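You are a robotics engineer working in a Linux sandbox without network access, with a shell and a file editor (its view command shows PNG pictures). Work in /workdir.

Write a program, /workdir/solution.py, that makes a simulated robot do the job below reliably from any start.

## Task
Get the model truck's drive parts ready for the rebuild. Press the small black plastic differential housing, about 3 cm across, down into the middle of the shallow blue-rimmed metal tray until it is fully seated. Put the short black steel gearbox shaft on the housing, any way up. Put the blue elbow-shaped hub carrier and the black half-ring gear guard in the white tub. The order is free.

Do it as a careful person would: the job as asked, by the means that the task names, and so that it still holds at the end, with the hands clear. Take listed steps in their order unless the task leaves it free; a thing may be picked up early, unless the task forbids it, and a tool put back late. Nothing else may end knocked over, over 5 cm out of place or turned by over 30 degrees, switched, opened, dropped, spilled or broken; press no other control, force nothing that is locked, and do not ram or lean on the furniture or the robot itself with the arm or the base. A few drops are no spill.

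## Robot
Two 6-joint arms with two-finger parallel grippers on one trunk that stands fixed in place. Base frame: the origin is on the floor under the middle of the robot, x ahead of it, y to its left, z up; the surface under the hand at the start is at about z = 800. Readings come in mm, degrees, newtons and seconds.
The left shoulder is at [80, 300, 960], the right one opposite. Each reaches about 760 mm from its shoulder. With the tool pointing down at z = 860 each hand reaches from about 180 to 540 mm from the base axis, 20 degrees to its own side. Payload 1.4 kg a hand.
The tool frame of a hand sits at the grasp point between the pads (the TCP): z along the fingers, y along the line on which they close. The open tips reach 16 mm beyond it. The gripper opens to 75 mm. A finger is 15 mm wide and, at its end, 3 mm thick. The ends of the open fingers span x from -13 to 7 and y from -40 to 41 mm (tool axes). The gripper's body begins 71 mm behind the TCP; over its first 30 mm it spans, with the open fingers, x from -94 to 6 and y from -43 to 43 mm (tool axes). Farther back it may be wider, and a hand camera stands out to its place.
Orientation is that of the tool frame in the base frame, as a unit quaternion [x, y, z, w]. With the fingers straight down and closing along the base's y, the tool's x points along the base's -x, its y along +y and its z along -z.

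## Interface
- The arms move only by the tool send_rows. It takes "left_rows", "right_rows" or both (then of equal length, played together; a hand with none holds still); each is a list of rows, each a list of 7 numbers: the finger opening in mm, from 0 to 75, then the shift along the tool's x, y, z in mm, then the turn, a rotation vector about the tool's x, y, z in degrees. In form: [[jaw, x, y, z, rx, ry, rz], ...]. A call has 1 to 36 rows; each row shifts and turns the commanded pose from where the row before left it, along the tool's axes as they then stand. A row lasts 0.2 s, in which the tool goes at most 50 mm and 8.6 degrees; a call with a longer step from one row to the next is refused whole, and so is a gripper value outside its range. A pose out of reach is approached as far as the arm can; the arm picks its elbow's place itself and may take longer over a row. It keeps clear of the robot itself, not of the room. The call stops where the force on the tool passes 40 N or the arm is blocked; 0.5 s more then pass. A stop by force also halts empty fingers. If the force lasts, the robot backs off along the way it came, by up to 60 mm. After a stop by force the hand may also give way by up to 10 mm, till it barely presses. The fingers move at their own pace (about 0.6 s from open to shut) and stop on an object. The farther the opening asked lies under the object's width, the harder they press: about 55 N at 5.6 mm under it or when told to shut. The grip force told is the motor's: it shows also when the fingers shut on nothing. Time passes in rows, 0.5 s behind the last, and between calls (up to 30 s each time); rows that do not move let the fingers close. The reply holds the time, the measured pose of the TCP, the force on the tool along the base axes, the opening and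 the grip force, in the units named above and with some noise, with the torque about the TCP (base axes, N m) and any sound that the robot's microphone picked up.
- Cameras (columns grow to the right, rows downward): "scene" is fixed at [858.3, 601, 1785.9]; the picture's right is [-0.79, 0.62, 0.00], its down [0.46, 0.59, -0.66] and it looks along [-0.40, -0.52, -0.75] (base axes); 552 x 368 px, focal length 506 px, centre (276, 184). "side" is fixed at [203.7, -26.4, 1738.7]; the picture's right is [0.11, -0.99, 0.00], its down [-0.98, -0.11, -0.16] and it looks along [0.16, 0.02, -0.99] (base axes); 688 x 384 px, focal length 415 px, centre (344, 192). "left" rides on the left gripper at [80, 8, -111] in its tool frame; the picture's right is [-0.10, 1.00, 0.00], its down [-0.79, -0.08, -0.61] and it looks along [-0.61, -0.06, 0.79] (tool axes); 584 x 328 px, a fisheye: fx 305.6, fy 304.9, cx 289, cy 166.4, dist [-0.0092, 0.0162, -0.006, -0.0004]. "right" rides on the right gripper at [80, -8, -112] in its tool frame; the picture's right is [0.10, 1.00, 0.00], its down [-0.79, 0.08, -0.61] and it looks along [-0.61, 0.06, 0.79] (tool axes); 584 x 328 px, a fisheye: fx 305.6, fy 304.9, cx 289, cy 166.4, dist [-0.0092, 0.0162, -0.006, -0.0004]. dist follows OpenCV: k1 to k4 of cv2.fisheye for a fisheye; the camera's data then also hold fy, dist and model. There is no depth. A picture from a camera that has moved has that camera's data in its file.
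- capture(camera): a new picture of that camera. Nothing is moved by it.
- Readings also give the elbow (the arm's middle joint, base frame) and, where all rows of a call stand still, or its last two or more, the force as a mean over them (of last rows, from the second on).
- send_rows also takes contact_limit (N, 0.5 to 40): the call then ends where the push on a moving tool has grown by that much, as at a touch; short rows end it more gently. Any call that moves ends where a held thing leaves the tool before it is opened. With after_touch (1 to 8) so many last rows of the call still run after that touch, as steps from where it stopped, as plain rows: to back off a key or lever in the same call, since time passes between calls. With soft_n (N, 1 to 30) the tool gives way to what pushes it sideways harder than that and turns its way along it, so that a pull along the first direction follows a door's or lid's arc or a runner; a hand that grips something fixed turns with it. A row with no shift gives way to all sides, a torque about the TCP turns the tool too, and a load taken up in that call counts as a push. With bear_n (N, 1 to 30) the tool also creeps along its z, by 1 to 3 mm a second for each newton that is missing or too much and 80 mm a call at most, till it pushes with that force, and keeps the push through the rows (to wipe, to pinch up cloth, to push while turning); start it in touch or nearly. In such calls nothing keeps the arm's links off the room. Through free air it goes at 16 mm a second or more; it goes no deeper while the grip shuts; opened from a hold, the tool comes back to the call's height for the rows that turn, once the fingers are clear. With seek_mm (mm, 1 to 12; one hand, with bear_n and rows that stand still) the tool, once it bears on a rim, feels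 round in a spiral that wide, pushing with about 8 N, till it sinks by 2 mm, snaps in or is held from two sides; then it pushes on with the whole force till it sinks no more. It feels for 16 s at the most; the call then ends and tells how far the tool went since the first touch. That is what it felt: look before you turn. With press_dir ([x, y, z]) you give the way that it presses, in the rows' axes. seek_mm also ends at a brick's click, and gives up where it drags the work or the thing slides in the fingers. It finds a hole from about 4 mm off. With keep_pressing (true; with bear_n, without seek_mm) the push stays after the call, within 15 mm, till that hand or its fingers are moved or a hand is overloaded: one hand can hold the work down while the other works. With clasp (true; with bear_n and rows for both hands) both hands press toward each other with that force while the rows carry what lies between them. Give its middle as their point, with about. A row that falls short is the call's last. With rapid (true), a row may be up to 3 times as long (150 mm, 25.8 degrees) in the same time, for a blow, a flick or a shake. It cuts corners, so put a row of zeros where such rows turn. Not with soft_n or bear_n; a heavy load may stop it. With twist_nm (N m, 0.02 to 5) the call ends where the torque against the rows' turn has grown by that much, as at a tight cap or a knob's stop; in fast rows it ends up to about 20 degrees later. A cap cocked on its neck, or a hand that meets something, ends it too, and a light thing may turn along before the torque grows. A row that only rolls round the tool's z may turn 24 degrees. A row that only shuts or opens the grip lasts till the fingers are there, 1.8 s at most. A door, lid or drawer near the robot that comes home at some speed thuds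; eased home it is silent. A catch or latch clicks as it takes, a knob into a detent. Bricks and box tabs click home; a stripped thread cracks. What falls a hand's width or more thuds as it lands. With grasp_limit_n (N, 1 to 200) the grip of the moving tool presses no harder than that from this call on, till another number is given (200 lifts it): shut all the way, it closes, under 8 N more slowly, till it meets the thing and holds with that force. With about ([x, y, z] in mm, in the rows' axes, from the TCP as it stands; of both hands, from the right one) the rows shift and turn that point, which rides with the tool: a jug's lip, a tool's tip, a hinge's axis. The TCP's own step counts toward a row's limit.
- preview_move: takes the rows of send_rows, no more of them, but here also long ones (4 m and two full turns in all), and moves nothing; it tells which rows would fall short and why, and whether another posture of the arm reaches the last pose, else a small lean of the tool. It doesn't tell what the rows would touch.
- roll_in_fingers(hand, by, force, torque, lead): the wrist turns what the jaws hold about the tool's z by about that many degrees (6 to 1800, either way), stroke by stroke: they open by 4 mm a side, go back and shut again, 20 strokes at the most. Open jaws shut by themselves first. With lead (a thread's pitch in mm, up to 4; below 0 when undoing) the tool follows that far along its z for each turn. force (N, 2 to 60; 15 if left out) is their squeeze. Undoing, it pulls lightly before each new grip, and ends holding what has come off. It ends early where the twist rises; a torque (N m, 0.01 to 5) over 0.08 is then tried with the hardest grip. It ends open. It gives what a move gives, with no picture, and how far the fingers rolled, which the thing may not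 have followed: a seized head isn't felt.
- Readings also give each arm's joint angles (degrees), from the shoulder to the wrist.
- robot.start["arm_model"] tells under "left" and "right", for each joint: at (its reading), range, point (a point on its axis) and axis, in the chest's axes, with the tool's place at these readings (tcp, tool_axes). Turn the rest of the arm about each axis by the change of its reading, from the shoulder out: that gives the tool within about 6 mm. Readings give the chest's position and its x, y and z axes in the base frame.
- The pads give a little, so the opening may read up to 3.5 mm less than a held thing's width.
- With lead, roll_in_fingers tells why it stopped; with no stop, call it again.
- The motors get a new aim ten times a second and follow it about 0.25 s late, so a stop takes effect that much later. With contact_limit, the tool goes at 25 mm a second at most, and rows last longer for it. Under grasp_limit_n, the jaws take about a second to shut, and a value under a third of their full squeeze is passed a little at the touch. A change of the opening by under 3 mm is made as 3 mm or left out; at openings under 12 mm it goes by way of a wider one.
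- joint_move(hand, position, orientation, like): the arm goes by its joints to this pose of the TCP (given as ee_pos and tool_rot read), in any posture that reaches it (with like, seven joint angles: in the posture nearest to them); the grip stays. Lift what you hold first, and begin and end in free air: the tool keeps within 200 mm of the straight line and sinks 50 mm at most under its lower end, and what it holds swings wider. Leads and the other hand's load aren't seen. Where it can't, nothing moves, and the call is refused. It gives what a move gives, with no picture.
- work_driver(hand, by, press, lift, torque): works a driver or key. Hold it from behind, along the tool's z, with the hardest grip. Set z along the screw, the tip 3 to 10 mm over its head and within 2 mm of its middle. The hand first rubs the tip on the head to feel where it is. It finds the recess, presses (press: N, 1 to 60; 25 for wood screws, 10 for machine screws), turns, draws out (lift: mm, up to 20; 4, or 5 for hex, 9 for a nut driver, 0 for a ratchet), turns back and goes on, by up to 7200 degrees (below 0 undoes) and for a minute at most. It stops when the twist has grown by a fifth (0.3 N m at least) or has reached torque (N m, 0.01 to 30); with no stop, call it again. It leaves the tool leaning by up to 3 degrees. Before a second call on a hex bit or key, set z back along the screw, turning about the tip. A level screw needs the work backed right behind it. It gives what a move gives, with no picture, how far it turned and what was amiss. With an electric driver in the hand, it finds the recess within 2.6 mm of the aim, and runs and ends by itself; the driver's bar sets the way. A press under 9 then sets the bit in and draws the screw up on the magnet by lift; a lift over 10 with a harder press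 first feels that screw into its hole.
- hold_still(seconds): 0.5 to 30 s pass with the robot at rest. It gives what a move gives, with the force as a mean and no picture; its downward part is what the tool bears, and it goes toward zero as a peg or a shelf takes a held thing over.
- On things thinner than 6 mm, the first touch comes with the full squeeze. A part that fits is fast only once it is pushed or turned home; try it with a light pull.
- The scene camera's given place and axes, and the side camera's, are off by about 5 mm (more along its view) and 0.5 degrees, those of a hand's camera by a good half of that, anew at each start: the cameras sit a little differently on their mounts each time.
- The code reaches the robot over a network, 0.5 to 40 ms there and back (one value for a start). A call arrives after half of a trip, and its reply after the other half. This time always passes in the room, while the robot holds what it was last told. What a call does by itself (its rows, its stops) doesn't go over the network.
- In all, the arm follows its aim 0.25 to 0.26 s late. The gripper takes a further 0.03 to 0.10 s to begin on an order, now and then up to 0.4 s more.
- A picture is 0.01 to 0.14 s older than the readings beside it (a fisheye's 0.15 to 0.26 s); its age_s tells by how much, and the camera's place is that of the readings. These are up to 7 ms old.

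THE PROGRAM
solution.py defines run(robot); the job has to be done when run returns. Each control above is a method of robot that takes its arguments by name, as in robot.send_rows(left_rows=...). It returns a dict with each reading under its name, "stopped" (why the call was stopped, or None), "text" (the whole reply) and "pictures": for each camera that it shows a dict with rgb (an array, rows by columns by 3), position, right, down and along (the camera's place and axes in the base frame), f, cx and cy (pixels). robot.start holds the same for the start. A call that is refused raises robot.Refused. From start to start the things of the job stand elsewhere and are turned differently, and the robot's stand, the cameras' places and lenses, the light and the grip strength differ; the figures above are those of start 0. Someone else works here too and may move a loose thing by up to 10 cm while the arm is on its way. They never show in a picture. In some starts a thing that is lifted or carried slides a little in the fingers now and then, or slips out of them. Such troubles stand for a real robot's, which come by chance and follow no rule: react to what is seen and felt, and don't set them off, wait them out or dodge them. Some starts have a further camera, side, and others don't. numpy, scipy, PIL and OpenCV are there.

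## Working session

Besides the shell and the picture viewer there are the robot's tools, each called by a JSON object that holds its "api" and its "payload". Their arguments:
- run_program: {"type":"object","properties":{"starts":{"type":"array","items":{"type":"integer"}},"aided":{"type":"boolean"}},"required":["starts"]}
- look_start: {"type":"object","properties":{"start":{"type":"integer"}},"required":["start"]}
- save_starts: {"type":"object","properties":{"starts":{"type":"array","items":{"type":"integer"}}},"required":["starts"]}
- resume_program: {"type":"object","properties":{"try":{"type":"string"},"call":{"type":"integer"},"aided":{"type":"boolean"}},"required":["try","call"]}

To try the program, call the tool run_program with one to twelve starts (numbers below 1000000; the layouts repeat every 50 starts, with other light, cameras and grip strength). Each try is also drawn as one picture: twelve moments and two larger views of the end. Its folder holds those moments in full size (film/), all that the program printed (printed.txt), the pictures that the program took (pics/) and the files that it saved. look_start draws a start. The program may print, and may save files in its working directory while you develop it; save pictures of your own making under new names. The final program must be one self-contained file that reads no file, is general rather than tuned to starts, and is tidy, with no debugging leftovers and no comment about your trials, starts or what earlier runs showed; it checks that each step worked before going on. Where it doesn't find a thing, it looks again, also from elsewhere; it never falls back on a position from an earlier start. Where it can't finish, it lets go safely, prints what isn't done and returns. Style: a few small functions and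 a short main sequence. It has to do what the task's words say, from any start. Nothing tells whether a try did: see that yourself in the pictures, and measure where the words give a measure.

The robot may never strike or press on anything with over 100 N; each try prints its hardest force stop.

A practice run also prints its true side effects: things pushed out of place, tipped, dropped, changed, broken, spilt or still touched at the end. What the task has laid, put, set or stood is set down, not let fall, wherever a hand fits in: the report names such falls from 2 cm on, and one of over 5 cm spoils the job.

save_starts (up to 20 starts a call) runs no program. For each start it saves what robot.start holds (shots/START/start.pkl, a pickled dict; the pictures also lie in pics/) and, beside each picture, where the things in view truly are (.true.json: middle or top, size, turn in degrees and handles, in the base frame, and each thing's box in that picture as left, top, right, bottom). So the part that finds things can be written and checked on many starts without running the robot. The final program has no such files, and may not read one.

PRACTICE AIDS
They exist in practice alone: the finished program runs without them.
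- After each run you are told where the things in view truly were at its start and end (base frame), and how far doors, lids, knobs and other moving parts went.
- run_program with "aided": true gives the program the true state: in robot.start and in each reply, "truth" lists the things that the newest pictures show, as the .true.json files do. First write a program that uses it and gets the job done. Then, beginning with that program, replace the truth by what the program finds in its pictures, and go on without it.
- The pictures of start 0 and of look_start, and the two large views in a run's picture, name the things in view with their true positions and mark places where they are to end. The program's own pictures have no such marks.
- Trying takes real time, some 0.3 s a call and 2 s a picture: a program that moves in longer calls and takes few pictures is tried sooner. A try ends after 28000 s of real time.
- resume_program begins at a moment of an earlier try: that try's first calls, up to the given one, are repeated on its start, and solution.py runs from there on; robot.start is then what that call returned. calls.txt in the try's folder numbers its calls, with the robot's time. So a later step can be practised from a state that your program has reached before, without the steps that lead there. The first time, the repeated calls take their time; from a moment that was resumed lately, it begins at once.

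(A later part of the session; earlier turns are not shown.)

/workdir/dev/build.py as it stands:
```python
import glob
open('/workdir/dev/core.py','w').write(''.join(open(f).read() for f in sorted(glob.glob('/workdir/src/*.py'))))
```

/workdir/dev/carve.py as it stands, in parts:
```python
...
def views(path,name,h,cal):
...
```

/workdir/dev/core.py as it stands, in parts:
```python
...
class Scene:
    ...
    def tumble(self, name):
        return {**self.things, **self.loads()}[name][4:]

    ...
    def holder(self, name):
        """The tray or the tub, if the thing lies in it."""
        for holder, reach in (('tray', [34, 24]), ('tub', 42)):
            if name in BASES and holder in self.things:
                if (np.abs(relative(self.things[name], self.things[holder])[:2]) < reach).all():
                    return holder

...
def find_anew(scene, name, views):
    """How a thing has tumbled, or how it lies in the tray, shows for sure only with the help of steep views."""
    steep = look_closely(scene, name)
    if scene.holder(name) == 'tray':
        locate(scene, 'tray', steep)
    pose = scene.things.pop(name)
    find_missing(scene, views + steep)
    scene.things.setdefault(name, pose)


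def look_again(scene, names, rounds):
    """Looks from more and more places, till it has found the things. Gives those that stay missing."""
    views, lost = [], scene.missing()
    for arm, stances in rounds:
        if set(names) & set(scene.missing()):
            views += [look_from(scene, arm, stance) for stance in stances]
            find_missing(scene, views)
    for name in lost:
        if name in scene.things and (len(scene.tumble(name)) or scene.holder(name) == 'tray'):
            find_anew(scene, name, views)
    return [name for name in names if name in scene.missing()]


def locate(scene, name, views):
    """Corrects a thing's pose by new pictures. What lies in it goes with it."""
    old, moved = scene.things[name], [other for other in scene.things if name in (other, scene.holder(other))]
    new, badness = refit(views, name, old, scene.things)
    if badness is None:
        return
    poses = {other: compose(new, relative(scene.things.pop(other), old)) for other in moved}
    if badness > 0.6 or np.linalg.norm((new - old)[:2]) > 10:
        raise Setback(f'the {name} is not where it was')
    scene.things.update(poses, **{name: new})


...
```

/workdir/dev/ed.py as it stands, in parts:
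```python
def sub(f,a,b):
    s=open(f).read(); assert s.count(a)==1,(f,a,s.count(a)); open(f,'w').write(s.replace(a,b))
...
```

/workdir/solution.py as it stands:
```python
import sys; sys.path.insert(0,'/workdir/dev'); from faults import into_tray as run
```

```bash
cd /workdir && cat src/c_see.py
```

```text
# ---------------------------------------------------------------- pictures

def blur(image, sigma):
    return cv2.GaussianBlur(image, (0, 0), sigma)


def close_gaps(image, size):
    return cv2.morphologyEx(image, cv2.MORPH_CLOSE, np.ones((size, size)))


def wood_warmth(picture):
    """The ratio of red to blue that a camera gives the table, which fills most of its first picture."""
    red, _, blue = blur(picture['rgb'].astype(np.float32) + 1, 1.5).reshape(-1, 3).T
    warmth = (red / blue)[red > np.percentile(red, 40)]
    counts, edges = np.histogram(np.log(warmth), 24, (0.15, 1.1))
    return np.median(warmth[np.abs(np.log(warmth) - edges[counts.argmax()] - 0.02) < 0.1])


class View:
    """A hand camera's picture, with the camera's place and maps of what is not bare wood."""

    def __init__(self, arm, picture, clutter):
        self.picture, self.hand, self.q = picture, arm.hand, arm.q
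        (self.at, self.axes), (p, R) = arm.camera(self.q), arm.pose()
        self.free = 1 - self.paint([piece @ R.T + p for piece in hand_pieces(arm.opening)], 3)
        self.held = {arm.load.name: compose(arm.stance()[:4], arm.load.pose)} if arm.load else {}
        self.maps, self.clutter = self.colour_maps(arm.warmth), self.paint_dots(clutter, 9)

    def lens_curve(self, angle):
        return np.polyval([*self.picture['dist'][::-1], 1], np.minimum(angle ** 2, 1.5))

    def pixels(self, points):
        c, v = self.picture, (points - self.at) @ self.axes
        r = np.hypot(v[..., 0], v[..., 1]) + 1e-9
        angle = np.arctan2(r, v[..., 2])
        uv = v[..., :2] * (angle * self.lens_curve(angle) / r)[..., None]
        return (uv * [c['f'], c['fy']] + [c['cx'], c['cy']]).astype(np.float32)

    def rays(self, pixels):
        """Directions in the camera's own axes."""
        c = self.picture
        uv = (pixels - [c['cx'], c['cy']]) / [c['f'], c['fy']]
        r = np.hypot(*uv.T) + 1e-9
        angle = r / self.lens_curve(r / self.lens_curve(r))
        return np.c_[uv * (np.sin(angle) / r)[:, None], np.cos(angle)]

    def paint(self, pieces, border=0):
        mask = np.zeros(self.picture['rgb'].shape[:2], np.float32)
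        for piece in pieces:
            if ((piece - self.at) @ self.axes[:, 2]).max() > 0:
                outline = self.pixels((piece[:, None] + piece).reshape(-1, 3) / 2)
                cv2.fillConvexPoly(mask, cv2.convexHull(outline.round().astype(np.int32)), 1)
        return cv2.dilate(mask, np.ones((2 * border + 1,) * 2))

    def paint_dots(self, points, radius):
        mask = np.zeros_like(self.free)
        for (u, v), length in zip(self.pixels(points), np.linalg.norm(points - self.at, axis=1)):
            cv2.circle(mask, (int(u), int(v)), int(radius * self.picture['f'] / length), 1, -1)
        return mask

    def colour_maps(self, usual):
        rgb = self.picture['rgb'].astype(np.float32) + 1
        red, blue, soft = rgb[..., 0], rgb[..., 2], blur(rgb, 1.5)
        warmth, grey = soft[..., 0] / soft[..., 2], usual / 1.45
        wood = np.median(soft[(np.abs(warmth / usual - 1) < 0.1) & (soft[..., 0] > 60)], axis=0)
        bare = (np.abs(warmth * wood[2] / wood[0] - 1) < 0.18) & (soft[..., 0] > 0.45 * wood[0])
        bare = cv2.erode(bare.astype(np.float32), np.ones((5, 5)))[..., None]
        ground = (blur(rgb * bare, 6) + 0.01 * wood) / (blur(bare, 6)[..., None] + 0.01)
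        tint = 3 * red - 2 * blue * ground[..., 0] / ground[..., 2]
        unlike_wood, dark = ramp(tint / blur(red, 0.8), 0.7, 0.15), ramp(red / ground[..., 0], 0.78, 0.3)
        blueness = ramp((blue * grey - 1.3 * red) / wood[0], 0.05, 0.25)
        return {'cover': np.maximum(dark, unlike_wood), 'shadow': np.maximum(dark - unlike_wood, 0),
                'blue': blueness, 'light': rgb.max(2),
                'white': unlike_wood * (1 - blueness) * ramp(blue / wood[2], 0.6, 1.0),
                'black': unlike_wood * (1 - blueness) * ramp(red / ground[..., 0], 0.65, 0.45)}

    def evidence(self, name, things):
        """Where the picture could show this thing, how far each pixel counts, and where it has the thing's colour."""
        others = {other: pose for other, pose in {**things, **self.held}.items() if other != name}
        seen = self.maps['white' if name == 'tub' else 'cover'].copy()
        screens = [piece for other, pose in others.items() for piece in placed(SCREENS[other], pose)]
        free = self.free * (1 - self.paint(screens, 2))
        if name in ('tub', 'tray'):
            free *= 1 - self.maps['black' if name == 'tub' else 'shadow']
        elif name == 'carrier':
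            seen *= np.maximum(1 - self.clutter, close_gaps(self.maps['blue'], 15))
        else:
            free *= 1 - self.clutter * seen
        if 'tray' in others:
            inside = self.paint(placed(TRAY_MOUTH, others['tray'])) > 0
            if (inside * free).sum() > 50:
                light = self.maps['light'] / np.median(self.maps['light'][inside * free > 0])
                unlike_floor = np.maximum(ramp(light, 0.7, 0.45), ramp(light, 1.3, 1.6)) * (1 - self.maps['blue']) * inside
                seen[inside] = close_gaps(unlike_floor, 5)[inside]
            free *= np.maximum(inside * (name != 'shaft'), 1 - self.paint(placed(OUTLINES['tray'], others['tray']), 2))
        return np.dstack([seen, free, self.maps[COLOURS.get(name, ['cover'])[0]]])

    def evidence_in_tub(self, name, tub):
        """The same for a thing in the tub, where shadows are dark too: it is blue, or far darker than what is around it."""
        mouth = cv2.erode(self.paint(placed(OUTLINES['tub'], tub)), np.ones((31, 31))) * self.free
        light, blue = blur(self.maps['light'], 0.8), close_gaps(self.maps['blue'], 7)
        near_blue = cv2.dilate(blue, np.ones((9, 9)))
        black = ramp(light / close_gaps(light, 41), 0.45, 0.3) * (1 - near_blue)
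        seen, hidden = (blue, black) if name == 'carrier' else (black, near_blue)
        return np.dstack([seen, mouth * (1 - hidden), seen]).astype(np.float32)

    def sample(self, image, points):
        return cv2.remap(image, self.pixels(points), None, cv2.INTER_LINEAR)


class Patch:
    """An undistorted cut-out of a view's evidence around a point."""

    def __init__(self, view, evidence, centre, radius):
        length = np.linalg.norm(centre - view.at)
        along = (centre - view.at) / length
        right = np.cross(view.axes[:, 1], along)
        right /= np.linalg.norm(right)
        self.at, self.axes = view.at, np.c_[right, np.cross(along, right), along]
        self.f = min(view.picture['f'], 45 * length / radius)
        self.half = int(radius * self.f / length)
        v, u = np.mgrid[-self.half:self.half + 1, -self.half:self.half + 1] / self.f
        self.points = view.at + np.dstack([u, v, np.ones_like(u)]) @ self.axes.T
        self.seen, self.free, self.colour = np.moveaxis(view.sample(evidence, self.points), -1, 0)

    def draw(self, pieces):
        size = 2 * self.half + 1
        image = np.zeros((4 * size, 4 * size), np.uint8)
        for piece in pieces:
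            v = (piece - self.at) @ self.axes
            uv = (v[:, :2] / np.maximum(v[:, 2:], 10) * self.f + self.half) * 4 + 1.5
            cv2.fillConvexPoly(image, cv2.convexHull((uv * 16).astype(np.int32)), 255, shift=4)
        return blur(cv2.resize(image, (size, size), interpolation=cv2.INTER_AREA).astype(np.float32) / 255, 0.9)

    def compare(self, name, pose):
        """How badly the thing's outline and colour match at this pose, and how much of the outline is in sight."""
        drawn = self.draw(placed(OUTLINES[name], pose))
        near = cv2.dilate(drawn, np.ones((self.half // 4 | 1,) * 2))
        error = (drawn - self.seen) ** 2 * self.free
        areas = [((part * self.free).sum() + 1, part) for part in (drawn, near - drawn)]
        outline = sum((error * part).sum() / area for area, part in areas)
        colour = (drawn * self.free * self.colour).sum() / areas[0][0]
        in_sight = min(area / (part.sum() + 3) for area, part in areas)
        return outline + 0.3 * (ramp(colour, COLOURS[name][1], 0) + ramp(in_sight, 0.45, 0.25)), in_sight


def patches(shown, name, pose, count, least=0.45):
    """Cut-outs from the nearest views that have the thing in sight; shown pairs views with their evidence."""
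    centre, chosen = np.vstack(placed(OUTLINES[name], pose)).mean(0), []
    for view, evidence in sorted(shown, key=lambda pair: np.linalg.norm(pair[0].at - centre)):
        patch = Patch(view, evidence, centre, RADIUS[name] * 1.2 + 8)
        if patch.compare(name, pose)[1] > least:
            chosen.append(patch)
        if len(chosen) == count:
            break
    return chosen


def mismatch(cutouts, name, pose):
    return np.mean([patch.compare(name, pose)[0] for patch in cutouts]) + 0.1 / len(cutouts) if cutouts else 1.0


def fit(cutouts, name, start, spread=(10, 10, 0.01, 30)):
    """The pose at which the thing's outline matches the cut-outs best; spread tells how freely it may leave the start."""
    def misfit(change):
        pieces = placed(OUTLINES[name], start + change)
        return np.concatenate([((p.draw(pieces) - p.seen) * p.free).ravel() for p in cutouts] + [change / spread])
    change, spread = np.zeros(len(start)), [*spread, *[0.01 if name == 'housing' else 4] * 2][:len(start)]
    nudges = np.diag([0.4, 0.4, 0.4, 1.5, 1.5, 1.5][:len(start)])
    for _ in range(12):
        J = np.array([(misfit(change + d) - misfit(change - d)) / (2 * d.sum()) for d in nudges])
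        step = np.linalg.solve(J @ J.T, -J @ misfit(change))
        change += 1.3 * step
        if np.abs(step).max() < 0.1:
            break
    return start + change


def best_turn(cutouts, name, spot, tumble=()):
    """The thing's best mismatch and pose on a spot, whichever way it is turned."""
    middle, score = np.r_[BLOB_MIDDLE.get(name, (0, 0)), 0, 0], lambda pose: mismatch(cutouts, name, pose)
    for sectors in (1,) if name == 'tub' else (1, 6):
        aside = [-7, 0, 7] if tumble and sectors == 1 else [0]
        turned = compose(spot + grid(aside, aside, [0], range(0, 360, 360 if name == 'tub' else 20)), [*-middle, *tumble])
        pose = min((fit(cutouts, name, min(sector, key=score)) for sector in np.split(turned, sectors)), key=score)
        spot = compose(pose, middle)
    return score(pose) * (1.2 if tumble else 1), pose


def mosaic(shown, points):
    """The evidence of all views at these points, nearer views counting more."""
    total, weights = np.zeros((3, *points.shape[:-1]), np.float32), 1e-3
    for view, evidence in shown:
        values = np.moveaxis(view.sample(evidence, points), -1, 0)
        weight = values[1] * (300 / np.linalg.norm(points - view.at, axis=-1)) ** 4
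        total, weights = total + weight * values, weights + weight
    return total / weights


def search(shown, name, tumbles, clutter, floor=TABLE, leeway=0):
    """Looks all over the work area for a thing, upright or tumbled in one of these ways. Gives its pose, or None."""
    height = np.vstack(OUTLINES[name])[:, 2].mean()
    points = grid(np.arange(140, 770, 3), np.arange(-360, 360, 3), [floor + height]).reshape(-1, 240, 3)
    (seen, _, colour), size = mosaic(shown, points), RADIUS[name] / 9
    blobs = (blur(seen, size) - 1.3 * blur(seen, 2.5 * size)) * np.sqrt(blur(colour, 2.5 * size))
    peaks = (blobs == cv2.dilate(blobs, np.ones((9, 9)))) & (blobs > 0.003) & (np.abs(points[..., :2]) < [715, 340]).all(-1)
    peaks &= distance(points, clutter) >= CLEAR_OF_CLUTTER.get(name, 0)
    score, pose = MATCH[name] + leeway, None
    for spot in [np.array([x, y, floor, 0]) for x, y, _ in points[peaks][np.argsort(-blobs[peaks])[:8]]]:
        if score > 0.15:
            cutouts = patches(shown, name, spot, 4)
            matches = [best_turn(cutouts, name, spot)]
            matches += [best_turn(cutouts, name, spot, tumble) for tumble in tumbles if matches[0][0] < 0.6]
            score, pose = min((score, pose), *matches, key=lambda pair: pair[0])
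    TRACE('search', name, score, pose)
    return pose if pose is None else fit(patches(shown, name, pose, 6), name, pose)


def refit(views, name, start, things):
    """A thing's pose near the start by these views, and how badly the last of them matches; None if it is out of sight.

    One hand's views also give the height at which that hand will find the thing.
    """
    cutouts = [patches([(view, view.evidence(name, things))], name, start, 1, 0.25) for view in views]
    one_hand = len({view.hand for view in views}) == 1
    pose = fit(sum(cutouts, []), name, start, (5, 5, 0.4 if one_hand and name != 'tub' else 0.01, 15))
    TRACE('refit', name, start, pose, mismatch(cutouts[-1], name, pose), len(views))
    return pose, mismatch(cutouts[-1], name, pose) if cutouts[-1] else None


def changes(before, after, things):
    """Where the tray looks different in a view than in an earlier one from about the same place."""
    then, now = (refit([view], 'tray', things['tray'], things)[0] for view in (before, after))
    rgb = after.picture['rgb'].astype(np.float32)
    ways = after.rays(grid(*map(range, rgb.shape[:2]))[:, ::-1]).reshape(rgb.shape) @ after.axes.T
    at_rim = after.at + ways * (now[Z] + 12 - after.at[Z]) / np.minimum(ways[..., Z:], -0.01)
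    local = (at_rim - now[:3]) @ turn(Z, now[3])
    earlier = before.sample(before.picture['rgb'].astype(np.float32), placed([local], then)[0])
    change, near = np.log((blur(rgb, 1.3) + 15) / (blur(earlier, 1.3) + 15)), (np.abs(local[..., :2]) < [50, 40]).all(-1)
    return ramp(np.abs(change - np.median(change[near], 0)).max(-1), 0.18, 0.4) * near


def shaft_in_tray(views, changed, things):
    """The pose of the shaft that explains the changes in the views: on the housing, or else beside it; or None."""
    seat = compose(things['housing'], SHAFT_SEAT)
    masks = [view.paint(placed(OUTLINES['shaft'], seat), 3) for view in views]
    on_seat = np.mean([(change * (2 * mask - 1)).sum() / mask.sum() for change, mask in zip(changed, masks)])
    poses = compose(things['tray'], grid(range(-26, 27, 2), range(-14, 15, 2), [TRAY_FLOOR], range(0, 180, 15), [0], [0]))
    axes = compose(poses[:, None], grid(range(-14, 15, 2), [0], [5], [0]))[..., :3]
    beside = np.mean([view.sample(blur(change, 2), axes).mean(1) for view, change in zip(views, changed)], 0)
    beside *= distance(axes, edge_points(placed(OUTLINES['housing'], things['housing']))).min(1) > 3
    TRACE('shaft', on_seat, beside.max(), poses[beside.argmax()])
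    if on_seat > 0.06:
        return seat
    return poses[beside.argmax()] if beside.max() > 0.35 else None


BLOB_MIDDLE = {'shaft': (-7, 0), 'guard': (-4, 6), 'carrier': (-4, 0)}
COLOURS = {'tub': ('white', 0.5), 'tray': ('blue', 0.1), 'carrier': ('blue', 0.3), 'guard': ('black', 0.22),
           'housing': ('black', 0.15), 'shaft': ('black', 0.06)}
MATCH = {'tub': 0.3, 'tray': 0.25, 'carrier': 0.3, 'guard': 0.35, 'housing': 0.3, 'shaft': 0.3}
# Bits at the edge of the clutter can look like the small black things.
CLEAR_OF_CLUTTER = {'housing': 20, 'shaft': 20}


# ---------------------------------------------------------------- calibration

# Likely errors of an arm: its joints' zeros, its place, its camera's turn and place; and those of a single reading.
PRIOR = np.repeat([0.3, 4, 2, 0.3, 2.5], 3)
JITTER = np.array([0.07, 0.03, 0.03, 0.05, 0.1, 0.05])
OPEN_TIPS = np.array([[4.6, 39.4, 13.3], [4.6, -39.4, 13.3]])


def feature_pairs(views):
    """Features seen in two views: the numbers of both views, and the rays from both."""
    sift, features, pairs = cv2.SIFT_create(contrastThreshold=0.02), [], []
    for view in views:
        grey = (255 * (cv2.cvtColor(view.picture['rgb'], cv2.COLOR_RGB2GRAY) / 255) ** 0.7).astype(np.uint8)
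        keys, marks = sift.detectAndCompute(grey, cv2.erode(view.free.astype(np.uint8), np.ones((15, 15))))
        features.append((view.rays(np.array([key.pt for key in keys]) - 0.25), np.sqrt(marks / marks.sum(1, keepdims=True))))
    for a, (rays_a, marks_a) in enumerate(features):
        for b, (rays_b, marks_b) in enumerate(features[:a]):
            likeness = marks_a @ marks_b.T
            best, (second, first) = likeness.argmax(1), np.partition(likeness, -2, 1)[:, -2:].T
            good = (1 - first < 0.56 * (1 - second)) & (likeness.argmax(0)[best] == np.arange(len(best)))
            pairs.append(np.c_[np.tile([a, b], (good.sum(), 1)), rays_a[good], rays_b[best[good]]])
    return np.vstack(pairs)


def fingertip_rays(arm, views):
    """The directions in which an arm's camera sees its open fingertips: they stay covered in all its pictures."""
    covered = np.percentile([view.maps['cover'] for view in views], 20, axis=0) > 0.5
    pixels = np.argwhere(cv2.morphologyEx(covered.astype(np.uint8), cv2.MORPH_OPEN, np.ones((3, 3))))[:, ::-1]
    view = views[0]
    tips = [np.average(pixels, 0, (np.hypot(*(pixels - near).T) < 25) * np.exp((near[1] - pixels[:, 1]) / 3))
            for near in view.pixels(view.at + (OPEN_TIPS - arm.lens) @ arm.lens_axes @ view.axes.T)]
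    return view.rays(np.array(tips))


def crossing(pairs, at, axes):
    """The angle by which the two rays of each pair miss each other, and the point where they come closest."""
    a, b = pairs[:, :2].astype(int).T
    u, v, base = apply(axes[a], pairs[:, 2:5]), apply(axes[b], pairs[:, 5:]), at[b] - at[a]
    m, n, normal = np.cross(base, u), np.cross(base, v), np.cross(u, v)
    miss = np.degrees((m * v).sum(1) / np.sqrt((m * m + n * n).sum(1)))
    return miss, at[a] + u * ((n * normal).sum(1) / ((normal * normal).sum(1) + 1e-9))[:, None]


def sightings(views, things):
    """The things as single views show them: the numbers of the view and of the thing, and the ray to its foot."""
    rows = []
    for k, (name, pose) in enumerate(things.items()):
        for i, view in enumerate(views):
            cutouts = patches([(view, view.evidence(name, things))], name, pose, 1, 0.75)
            ray = (fit(cutouts, name, pose, (10, 10, 0.01, 0.01))[:3] - view.at) @ view.axes
            if np.linalg.norm(ray) < 450 and mismatch(cutouts, name, [*view.at + view.axes @ ray, pose[3]]) < 0.35:
                rows.append([i, k, *ray / np.linalg.norm(ray)])
    return np.reshape(rows, (-1, 5))


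def scatter(sights, at, axes):
    """How far each ray to a thing's foot passes from the point on the table where all rays to that foot meet."""
    i, k = sights[:, :2].astype(int).T
    ways = apply(axes[i], sights[:, 2:])
    lengths = (TABLE - at[i, 2]) / ways[:, 2]
    weights = (k[:, None] == k) * (ways[:, 2] / lengths) ** 2
    feet = weights @ (at[i] + ways * lengths[:, None]) / weights.sum(1, keepdims=True)
    return np.cross(ways, feet - at[i]).ravel()


def calibrate(arms, views, pairs, things):
    """Finds the arms' errors that make the views agree with each other; roughly at first, finely once things are known."""
    readings, sights, shared = np.array([view.q for view in views]), sightings(views, things), len(arms) * len(PRIOR)
    owned = [np.array([view.hand == arm.hand for view in views]) for arm in arms]
    tips = np.vstack([fingertip_rays(arm, [view for view in views if view.hand == arm.hand]) for arm in arms])

    def cameras(unknowns):
        q = readings + np.resize(unknowns[shared:], readings.shape) * JITTER
        at, axes = np.zeros((len(views), 3)), np.zeros((len(views), 3, 3))
        for arm, own, errors in zip(arms, owned, unknowns[:shared].reshape(len(arms), -1)):
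            arm.correct(errors * PRIOR)
            at[own], axes[own] = arm.camera(q[own])
        return at, axes

    def cost(unknowns, scale):
        at, axes = cameras(unknowns)
        ways = np.vstack([(OPEN_TIPS - arm.lens) @ arm.lens_axes for arm in arms])
        at_tips = np.cross(tips, ways / np.linalg.norm(ways, axis=1, keepdims=True)).ravel()
        miss = np.r_[crossing(pairs, at, axes)[0] / scale, scatter(sights, at, axes) / (4 * scale),
                     np.tile(at_tips / 0.002, 8)]
        return np.r_[np.sign(miss) * np.sqrt(2 * np.log1p(miss ** 2 / 2)), unknowns]

    unknowns = np.concatenate([arm.errors / PRIOR for arm in arms])
    for scale in (0.25,) if things else (2, 0.7, 0.25):
        unknowns = least_squares(cost, unknowns, args=(scale,), method='lm', ftol=1e-4).x
    pairs = pairs[np.abs(crossing(pairs, *cameras(unknowns))[0]) < 0.5]
    unknowns = least_squares(cost, np.r_[unknowns, np.zeros(readings.size)], args=(0.08,), method='lm', ftol=1e-3).x
    at, axes = cameras(unknowns)
    for i, view in enumerate(views):
        view.at, view.axes = at[i], axes[i]
    miss, points = crossing(pairs, at, axes)
    TRACE('calibrate', unknowns[:shared].reshape(2, -1) * PRIOR, len(sights))
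    return points[np.abs(miss) < 0.15]
```

```bash
cd /workdir && cat src/d_plan.py; cat dev/ed.py; cat dev/use.sh; cat dev/final.py; cat dev/brief.py
```

```text
# ---------------------------------------------------------------- planning

def grasps(*rows):
    """Rows of the fingertips' x, y, z and heading in the thing's frame and its width there, each also turned round."""
    return np.array([(x, y, z, heading + flip, width) for x, y, z, heading, width in rows for flip in (0, 180)], float)


GRASPS = {'carrier': grasps((-3, 1, 8, 0, 31), (-7, 13, 8, 90, 24)),
          'guard': grasps(*[(*arc(19.6, 4.5, -5.7, [angle])[0], 13, angle + 90, 4) for angle in range(20, 200, 40)]),
          'housing': np.array([(4, 1.5, 4.5, 0, 14.3), (0, 1.5, 4.5, 180, 14.3)]),
          'shaft': grasps((-8, 0, 5, 0, 8.8))}
BASES = {'carrier': 'tub', 'guard': 'tub', 'housing': 'tray', 'shaft': 'housing'}
TILTS = np.array([0, 10, 20, 27, 34, 40, 45, 49])
ROLLING_TILTS = np.r_[-26, -18, -10, TILTS]
WIDE_PLAY, TIGHT_PLAY, HOVER = 16, 8, 70
Load = namedtuple('Load', 'name pose tilt width')


def grasps_for(name, tumble):
    """A thing's usual grasps, or if it has tumbled, the narrowest across its middle; the housing's ends let it be rolled."""
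    if not len(tumble):
        return GRASPS[name]
    if name == 'shaft':
        return grasps(*[(2, aside, 4, 0, 8) for aside in (-4, 0, 4)])
    points, rows = np.vstack(placed(OUTLINES[name], np.r_[0, 0, 0, 0, tumble])), []
    for heading in range(0, 180, 15):
        low, high = np.percentile(points @ turn(Z, heading), [0, 100], axis=0)
        x, y, z = turn(Z, heading) @ (low + high) / 2
        rows.append((x, y, min(z - 2, 10), heading, high[Y] - low[Y]))
    return grasps(*sorted(rows, key=lambda row: row[4])[:None if name == 'housing' else 5])


def clearance(stances, opening, points):
    """How far the hand stays from the points, and its camera from the table, at each stance."""
    gaps = []
    for chunk in np.array_split(stances, len(stances) // 200 + 1):
        p, R = pointing(chunk)
        v = np.moveaxis((points - p[:, None]) @ R, -1, 0)
        back, thick = (np.interp(v[Z], FINGER[:, 0], column) for column in FINGER.T[1:])
        beyond = [[np.maximum(0.7 * (back - v[X]), v[X] - 6), 0.9 * (np.abs(v[Y]) - opening / 2 - thick),
                   np.abs(v[Z] + 26) - 42]]
        beyond += [[np.maximum(low[i] - v[i], v[i] - high[i]) for i in range(3)] for low, high in BOXES]
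        beyond = np.array(beyond, np.float32)
        gap = np.linalg.norm(np.maximum(beyond, 0), axis=1) + np.minimum(beyond.max(1), 0)
        gaps.append(np.minimum(gap.min((0, 2), initial=50), (p + R @ CAMERA_CHIN)[:, Z] - TABLE))
    return np.concatenate(gaps)


def stances_for(poses, grasp, tilts):
    tips = compose(np.atleast_2d(poses), grasp[:4])
    return np.c_[np.repeat(tips, np.size(tilts), 0), np.tile(tilts, len(tips))]


def effort(scene, arm, name, poses, holds, tilts, play):
    """What it costs the arm to hold the thing at each pose, by each grasp, at each tilt; infinite where it can't."""
    points, costs = scene.obstacles(name), []
    points = points[distance(points, poses) < 60 + 2 * (points[:, 2] - TABLE)]
    for grasp in holds:
        stances = stances_for(poses, grasp, tilts)
        margin = np.minimum(arm.margin(stances, grasp[4] + play), arm.margin(arm.raised(stances, HOVER)) + 3)
        gap = np.full(len(stances), -np.inf)
        gap[margin > 0] = clearance(stances[margin > 0], grasp[4] + play, points)
        cost = 11 * np.exp(-np.maximum(margin, 0) / 7) + 12 * np.exp(-np.maximum(gap, -5) / 4) + (stances[:, 4] / 35) ** 2
        costs.append(np.where(gap > -5, cost, np.inf).reshape(len(poses), -1))
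    return np.stack(costs, 1)


def play_to_take(scene, name):
    return TIGHT_PLAY if scene.holder(name) == 'tray' else WIDE_PLAY


def effort_to_take(scene, arm, name, holds, tilts):
    failures = [[4 * scene.failures[arm.hand, *grasp]] for grasp in holds]
    return effort(scene, arm, name, scene.things[name][None], holds, tilts, play_to_take(scene, name)) + failures


def is_hemmed_in(scene, name, limit=20):
    holds = grasps_for(name, scene.tumble(name))
    return all(effort_to_take(scene, arm, name, holds, TILTS).min() > limit for arm in scene.arms)


def tub_places(scene, name):
    """Poses in the tub, best on its floor and beside what is already there, and a cost for each."""
    outline = edge_points(placed(OUTLINES[name], np.r_[0, 0, 0, 0, scene.tumble(name)])) * [1, 1, 0]
    poses = grid(range(-30, 31, 6), range(-30, 31, 6), [TUB_FLOOR], range(0, 360, 20))
    feet = poses[:, None, :3] + outline @ turn(Z, poses[:, 3]).transpose(0, 2, 1)
    inside = np.hypot(feet[..., 0], feet[..., 1]).max(1) < TUB_FLOOR_RADIUS - 2
    poses, feet = poses[inside], feet[inside]
    costs = 2 * ramp(np.hypot(*feet.mean(1)[:, :2].T), 25, 0)
    for other, pose in scene.stowed.items():
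        on_top = distance(feet, edge_points(placed(OUTLINES[other], pose))).min(1) < 2
        poses[on_top, 2] += 6
        costs = 3.0 * on_top
    drops = ((2, 0), (8, 1), (15, 3), (28, 15), (40, 30))
    return np.vstack([poses + [0, 0, drop, 0] for drop, _ in drops]), np.concatenate([costs + cost for _, cost in drops])


def end_places(scene, name):
    """Poses in which the thing may end, relative to its base, and a cost for each."""
    if name == 'housing':
        return grid([0], [0], [TRAY_FLOOR], range(0, 360, 10)), 0
    return (SHAFT_SEAT[None], 0) if name == 'shaft' else tub_places(scene, name)


def free_places(scene, name):
    """Poses on bare table, well away from other things, from which the thing can be taken anew."""
    spots = grid(range(280, 480, 20), range(-160, 161, 20), [TABLE], [0])
    room = distance(spots, scene.obstacles(name))
    spots = spots[np.argsort(np.hypot(spots[:, 0] - 380, spots[:, 1]) / 8 - np.minimum(room, 70))[:4]]
    return (spots[:, None] + grid([0], [0], [0], range(0, 360, 15))).reshape(-1, 4)


def cheapest(options, name):
    cost, *choice = min(options, key=lambda option: option[0])
    TRACE('plan', name, cost, *choice)
    if np.isinf(cost):
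        raise DeadEnd(f'the {name} cannot be brought to the {BASES[name]}')
    return choice


def plan(scene, name, aside_only=False):
    """The arm, grasp and tilt for the thing's next move, and its base and place: where it ends, or the table on the way."""
    base, spots, options = BASES[name], free_places(scene, name), []
    ends, penalty = end_places(scene, name)

    def reach(arm, holds, tilts):
        aside = effort(scene, arm, name, spots, holds, tilts, WIDE_PLAY)
        if aside_only:
            return aside + np.inf, aside
        home = effort(scene, arm, name, compose(scene.things[base], ends), holds, tilts, TIGHT_PLAY)
        return home + np.reshape(penalty, (-1, 1, 1)), aside

    usual = grasps_for(name, scene.tumble(name))
    tables = {arm: reach(arm, usual, TILTS) for arm in scene.arms}
    onward = np.min([(aside + (0 if aside_only else home.min(0))).min((1, 2)) for home, aside in tables.values()], 0)
    onward += 3 * (1 + scene.detours[name])
    for arm in [arm for arm in scene.arms if arm.load] or scene.arms:
        if arm.load:
            holds, tilts, taking = np.r_[relative(np.zeros(4), arm.load.pose), arm.load.width][None], [arm.load.tilt], 0
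            home, aside = reach(arm, holds, tilts)
        else:
            holds, tilts, taking, (home, aside) = usual, TILTS, effort_to_take(scene, arm, name, usual, TILTS), tables[arm]
        for target, places, costs in ((base, ends, home), (None, spots, aside + onward[:, None, None])):
            i, j, k = np.unravel_index((costs + taking).argmin(), costs.shape)
            options.append(((costs + taking).min(), arm, holds[j], tilts[k], target, places[i]))
    return cheapest(options, name)


def plan_rescue(scene, name):
    """The arm, grasp and tilt to take a tumbled thing with, and the tilt that sets it down as nearly upright as can be."""
    holds, spots, options = grasps_for(name, scene.tumble(name)), free_places(scene, name), []
    heading, tipping = np.radians(holds[:, 3, None, None]), ROLLING_TILTS - ROLLING_TILTS[:, None]
    off_upright = np.hypot(wrap(scene.tumble(name)[0] + np.sin(heading) * tipping), np.cos(heading) * tipping)
    preference = off_upright * (0.03 if scene.holder(name) else 0.3) + 7 * np.abs(np.sin(2 * heading))
    for arm in scene.arms:
        taking = effort_to_take(scene, arm, name, holds, ROLLING_TILTS)[0]
        leaving = effort(scene, arm, name, spots, holds, ROLLING_TILTS, TIGHT_PLAY).min(0)
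        costs = taking[:, :, None] + leaving[:, None] + preference
        j, k, m = np.unravel_index(costs.argmin(), costs.shape)
        options.append((costs.min(), arm, holds[j], ROLLING_TILTS[k], ROLLING_TILTS[m]))
    return cheapest(options, name)


def facing(arm, spot):
    """A pose over a spot that faces away from the arm's shoulder."""
    x, y = spot[:2] - shoulder(arm.hand)[:2]
    return np.r_[spot[:2], TABLE + 105, np.degrees(np.arctan2(y, x))]


def vantage(arm, spot):
    """The stance from which the arm's camera looks down on a spot most steeply."""
    leans = (0, 13), (10, 32), (18, 50), (25, 70), (30, 90), (30, 120), (30, 150), (30, 200)
    stances = np.array([[*compose(facing(arm, spot), [-back, 0, 0, 0]), tilt] for tilt, back in leans])
    return stances[np.argmax(np.minimum(arm.margin(stances), 10))]


def overlook(arm, spot, side):
    """A stance with the hand turned to one side, which takes its camera as nearly over a spot as can be."""
    stances = compose(facing(arm, spot), grid(range(0, -200, -10), [0], [0], [97 * side, 85 * side], [-8]))
    return stances[np.argmax(np.minimum(arm.margin(stances), 5))]
def sub(f,a,b):
    s=open(f).read(); assert s.count(a)==1,(f,a,s.count(a)); open(f,'w').write(s.replace(a,b))
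def between(f,a,b,new):
    s=open(f).read(); i=s.index(a); j=s.index(b,i); open(f,'w').write(s[:i]+new+s[j:])
A,B,C,D,J=['/workdir/src/'+n+'.py' for n in('a_base','b_arm','c_see','d_plan','e_job')]
#!/bin/bash
# use.sh [module function]: makes solution.py a dev wrapper
m=${1:-wrap}; f=${2:-run}
echo "import sys; sys.path.insert(0,'/workdir/dev'); from $m import $f as run" > /workdir/solution.py
"""writes the self-contained solution.py"""
import glob,re
s=''.join(open(f).read() for f in sorted(glob.glob('/workdir/src/*.py')))
s=''.join(l for l in s.splitlines(True) if not re.match(r'\s*TRACE\(',l))
assert 'TRACE' not in s
open('/workdir/solution.py','w').write(s); compile(s,'solution.py','exec'); print(len(s.splitlines()),'lines')
import sys,glob,re
for d in sorted(sum([glob.glob(f'/workdir/runs/{a}*') for a in sys.argv[1:]],[])):
    out=d.split('/')[-1]+':'
    for l in open(d+'/trace.txt'):
        l=re.sub(r'\s+',' ',l).strip().replace('[ ','[').replace(' ]',']').replace('. ',' ').replace('.]',']'); m=re.match(r'(c\d+) p\d+ (.*)',l)
        if not m:
            if l.startswith('calls'): out+=' t'+l.split()[5].split('.')[0]
            elif l.startswith('!'):
                if 'held thing left' not in l: out+=' <'+l[:70]+'>'
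            elif 'is in its place' not in l: out+=' <'+l[:120]+'>'
            continue
        c,l=m.groups(); w=l.split()
        if w[0]=='refit' and float(w[3])>.45: out+=f' BAD({c} {w[1]} {w[3]})'
        elif w[0]=='PLAN':
            t=re.search(r'\] (\d+) (\w+) \[(.*)\]',l)
            if not t: out+=' RESCUE'
        elif w[0]=='gripped': out+=' | '+w[1]
        elif w[0]=='placed': out+='>'+w[1]
        elif w[0]=='pressed': out+=' P'+w[1]
        elif w[0]=='released':
            v=[float(x) for x in re.search(r'\[(.*)\]',l)[1].split()]; out+=' '+w[1][0]
            if w[1] in('housing','shaft'): out+='(%.1f,%.1f,%.0f)'%tuple(v[:3]) if abs(v[0])+abs(v[1])<60 else '-'
        elif w[0]=='shaft': out+=' seat'+w[2]
        elif w[:2]==['in','tub']: out+=' %.0f'%float(w[3]) if float(w[3])<150 else ''
    print(out)
```

```bash
cd /workdir && python - <<'E'
import sys; sys.path.insert(0,'dev')
from ed import *
sub(J,'''    """How a thing has tumbled, or how it lies in the tray, shows for sure only with the help of steep views."""''',
      '''    """How a thing that has left the fingers has come to lie shows for sure only with the help of steep views."""''')
sub(J,"if name in scene.things and (len(scene.tumble(name)) or scene.holder(name) == 'tray'):","if name in scene.things and name in scene.handled:")
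sub(J,"if badness > 0.6 or np.linalg.norm","if badness > (0.48 if name == 'housing' else 0.6) or np.linalg.norm")
E
python dev/build.py && dev/use.sh && cat solution.py && rm -rf v/src_061 && cp -r src v/src_061; cat dev/wrap.py | head -80
```

```text
import sys; sys.path.insert(0,'/workdir/dev'); from wrap import run as run
"""dev wrapper: logs, truth comparison"""
import sys; sys.path.insert(0,'/workdir/dev')
import build, core, pickle, time, traceback, numpy as np
from kin import Logged
np.set_printoptions(suppress=True,linewidth=220,precision=1)
TN={'tub':('screw tub',0),'tray':('blue parts tray top',0),'carrier':('blue hub carrier',0),'guard':('gear guard',0),'housing':('differential housing',-45),'shaft':('gearbox shaft',-62)}
def truth(r):
    T={t['name']+(' top' if 'top' in t else ''):t for t in r.get('truth',[])}; out={}
    for k,(n,dy) in TN.items():
        if n in T: t=T[n]; P=t.get('centre',t.get('top')); out[k]=np.array([P[0],P[1],t['foot_top_z'][0] if 'centre' in t else P[2]-2,t['yaw']+dy,t.get('tilt',0)],float)
    if 'shaft' in out: out['shaft'][:4]=core.compose(out['shaft'][:4],[0,.75,0,0])
    return out
class Robot(Logged):
    def __init__(s,r): super().__init__(r); s.T=truth(r.start); s.n=0; s.pics=0; s.last=r.start
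    def __getattr__(s,n):
        f=Logged.__getattr__(s,n)
        def g(**k):
            r=f(**k); s.n+=1
            s.T.update(truth(r))
            if n=='capture': s.pics+=1
            else:
                s.last=r
                ex=[l for l in r['text'].split('\n') if not l.startswith(('t:','left','right','chest'))and l.strip()]
                if ex and (r['stopped'] or any(w in ' '.join(ex) for w in ('ound','lick','hud'))): print('  !',s.n,r['stopped'],' '.join(ex)[:200])
            return r
        return g
def err(robot,name,p):
    if name not in robot.T or p is None: return ''
    t=robot.T[name]; e=p[:4]-t[:4]; e[3]=core.wrap(e[3]) if name!='tub' else 0
    return f'err {e} tilt {t[4]:.0f}'
def tracer(robot):
    def T(k,*a):
        tag=f'c{robot.n} p{robot.pics-1}'
        if k=='survey':
            sc=robot.scene=a[0]; print(tag,'survey',*[f'{n} {(p[:4]-robot.T[n][:4])[:2] if robot.T else p}' for n,p in sc.things.items()]); robot.note(kind='survey',things=dict(sc.things),clutter=sc.clutter)
        elif k=='calibrate': robot.note(kind='cal',errors=a[0])
        elif k=='search': print(tag,'search',a[0],'%.2f'%a[1],a[2],err(robot,a[0],a[2])) if robot.pics>24 or a[1]>.2 else None
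        elif k=='plan': print(tag,'PLAN',a[0],round(a[1],1),a[2].hand,*a[3:])
        elif k=='refit':
            print(tag,' refit',a[0],'s %.2f'%a[3],err(robot,a[0],a[2])); robot.note(kind='refit',name=a[0],start=a[1],pose=a[2],truth=dict(robot.T),things=dict(robot.scene.things))
        elif k=='setback':
            if not isinstance(a[0],core.Setback): print('EXC',traceback.format_exc()[-700:])
        elif k=='land': print(tag,' land',np.array(a))
        elif k=='gripped': print(tag,' gripped b%.0f'%a[0].q[2],a[0].opening,np.array(a[3:]),inhand(robot,a[0],a[1],core.relative(np.zeros(4),a[2])-[a[3],0,a[4],0]))
        elif k=='pressed': print(tag,' pressed %.0f'%a[1],robot.last[a[0].hand+'_force'])
        elif k=='lifted': robot.note(kind='lifted',load=tuple(a[0].load)); print(tag,' lifted',a[0].opening,inhand(robot,a[0],a[0].load.name,a[0].load.pose))
        elif k=='placed': robot.note(kind='placed',load=tuple(a[0].load),stance=a[0].stance()); print(tag,' placed b%.0f'%a[0].q[2],a[0].opening,inhand(robot,a[0],a[1],a[0].load.pose))
        elif k=='released' and robot.T:
            b=core.BASES[a[1]]; robot.note(kind='released',name=a[1],truth=dict(robot.T))
            print(tag,' released',a[1],'rel',core.relative(robot.T[a[1]][:4],robot.T[b][:4]),'tilt',robot.T[a[1]][4])
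        elif k=='shaft': robot.note(kind='shaft',things=dict(robot.scene.things)); print(tag,' shaft seat %.2f beside %.2f'%a[:2],core.relative(a[2],robot.scene.things['tray'])[[0,1,3]],'true',core.relative(robot.T['shaft'][:4],robot.T['tray'][:4]) if robot.T else '')
        else: print(tag,' ',k,*a)
    return T
def inhand(robot,arm,name,pose):
    if name not in robot.T: return ''
    e=core.relative(robot.T[name][:4],arm.stance()[:4])-pose[:4]; e[3]=core.wrap(e[3]); return f'{e} tilt {robot.T[name][4]:.0f}'
def run(robot,main=None):
    sys.stdout=open('trace.txt','w',buffering=1); robot=Robot(robot); core.TRACE=tracer(robot); t0=time.time()
    try: (main or core.run)(robot)
    except Exception: traceback.print_exc(file=sys.stdout)
    finally: robot.save(); print('calls',robot.n,'pics',robot.pics,'t',robot.last['t'],'real %.0f'%(time.time()-t0))
```

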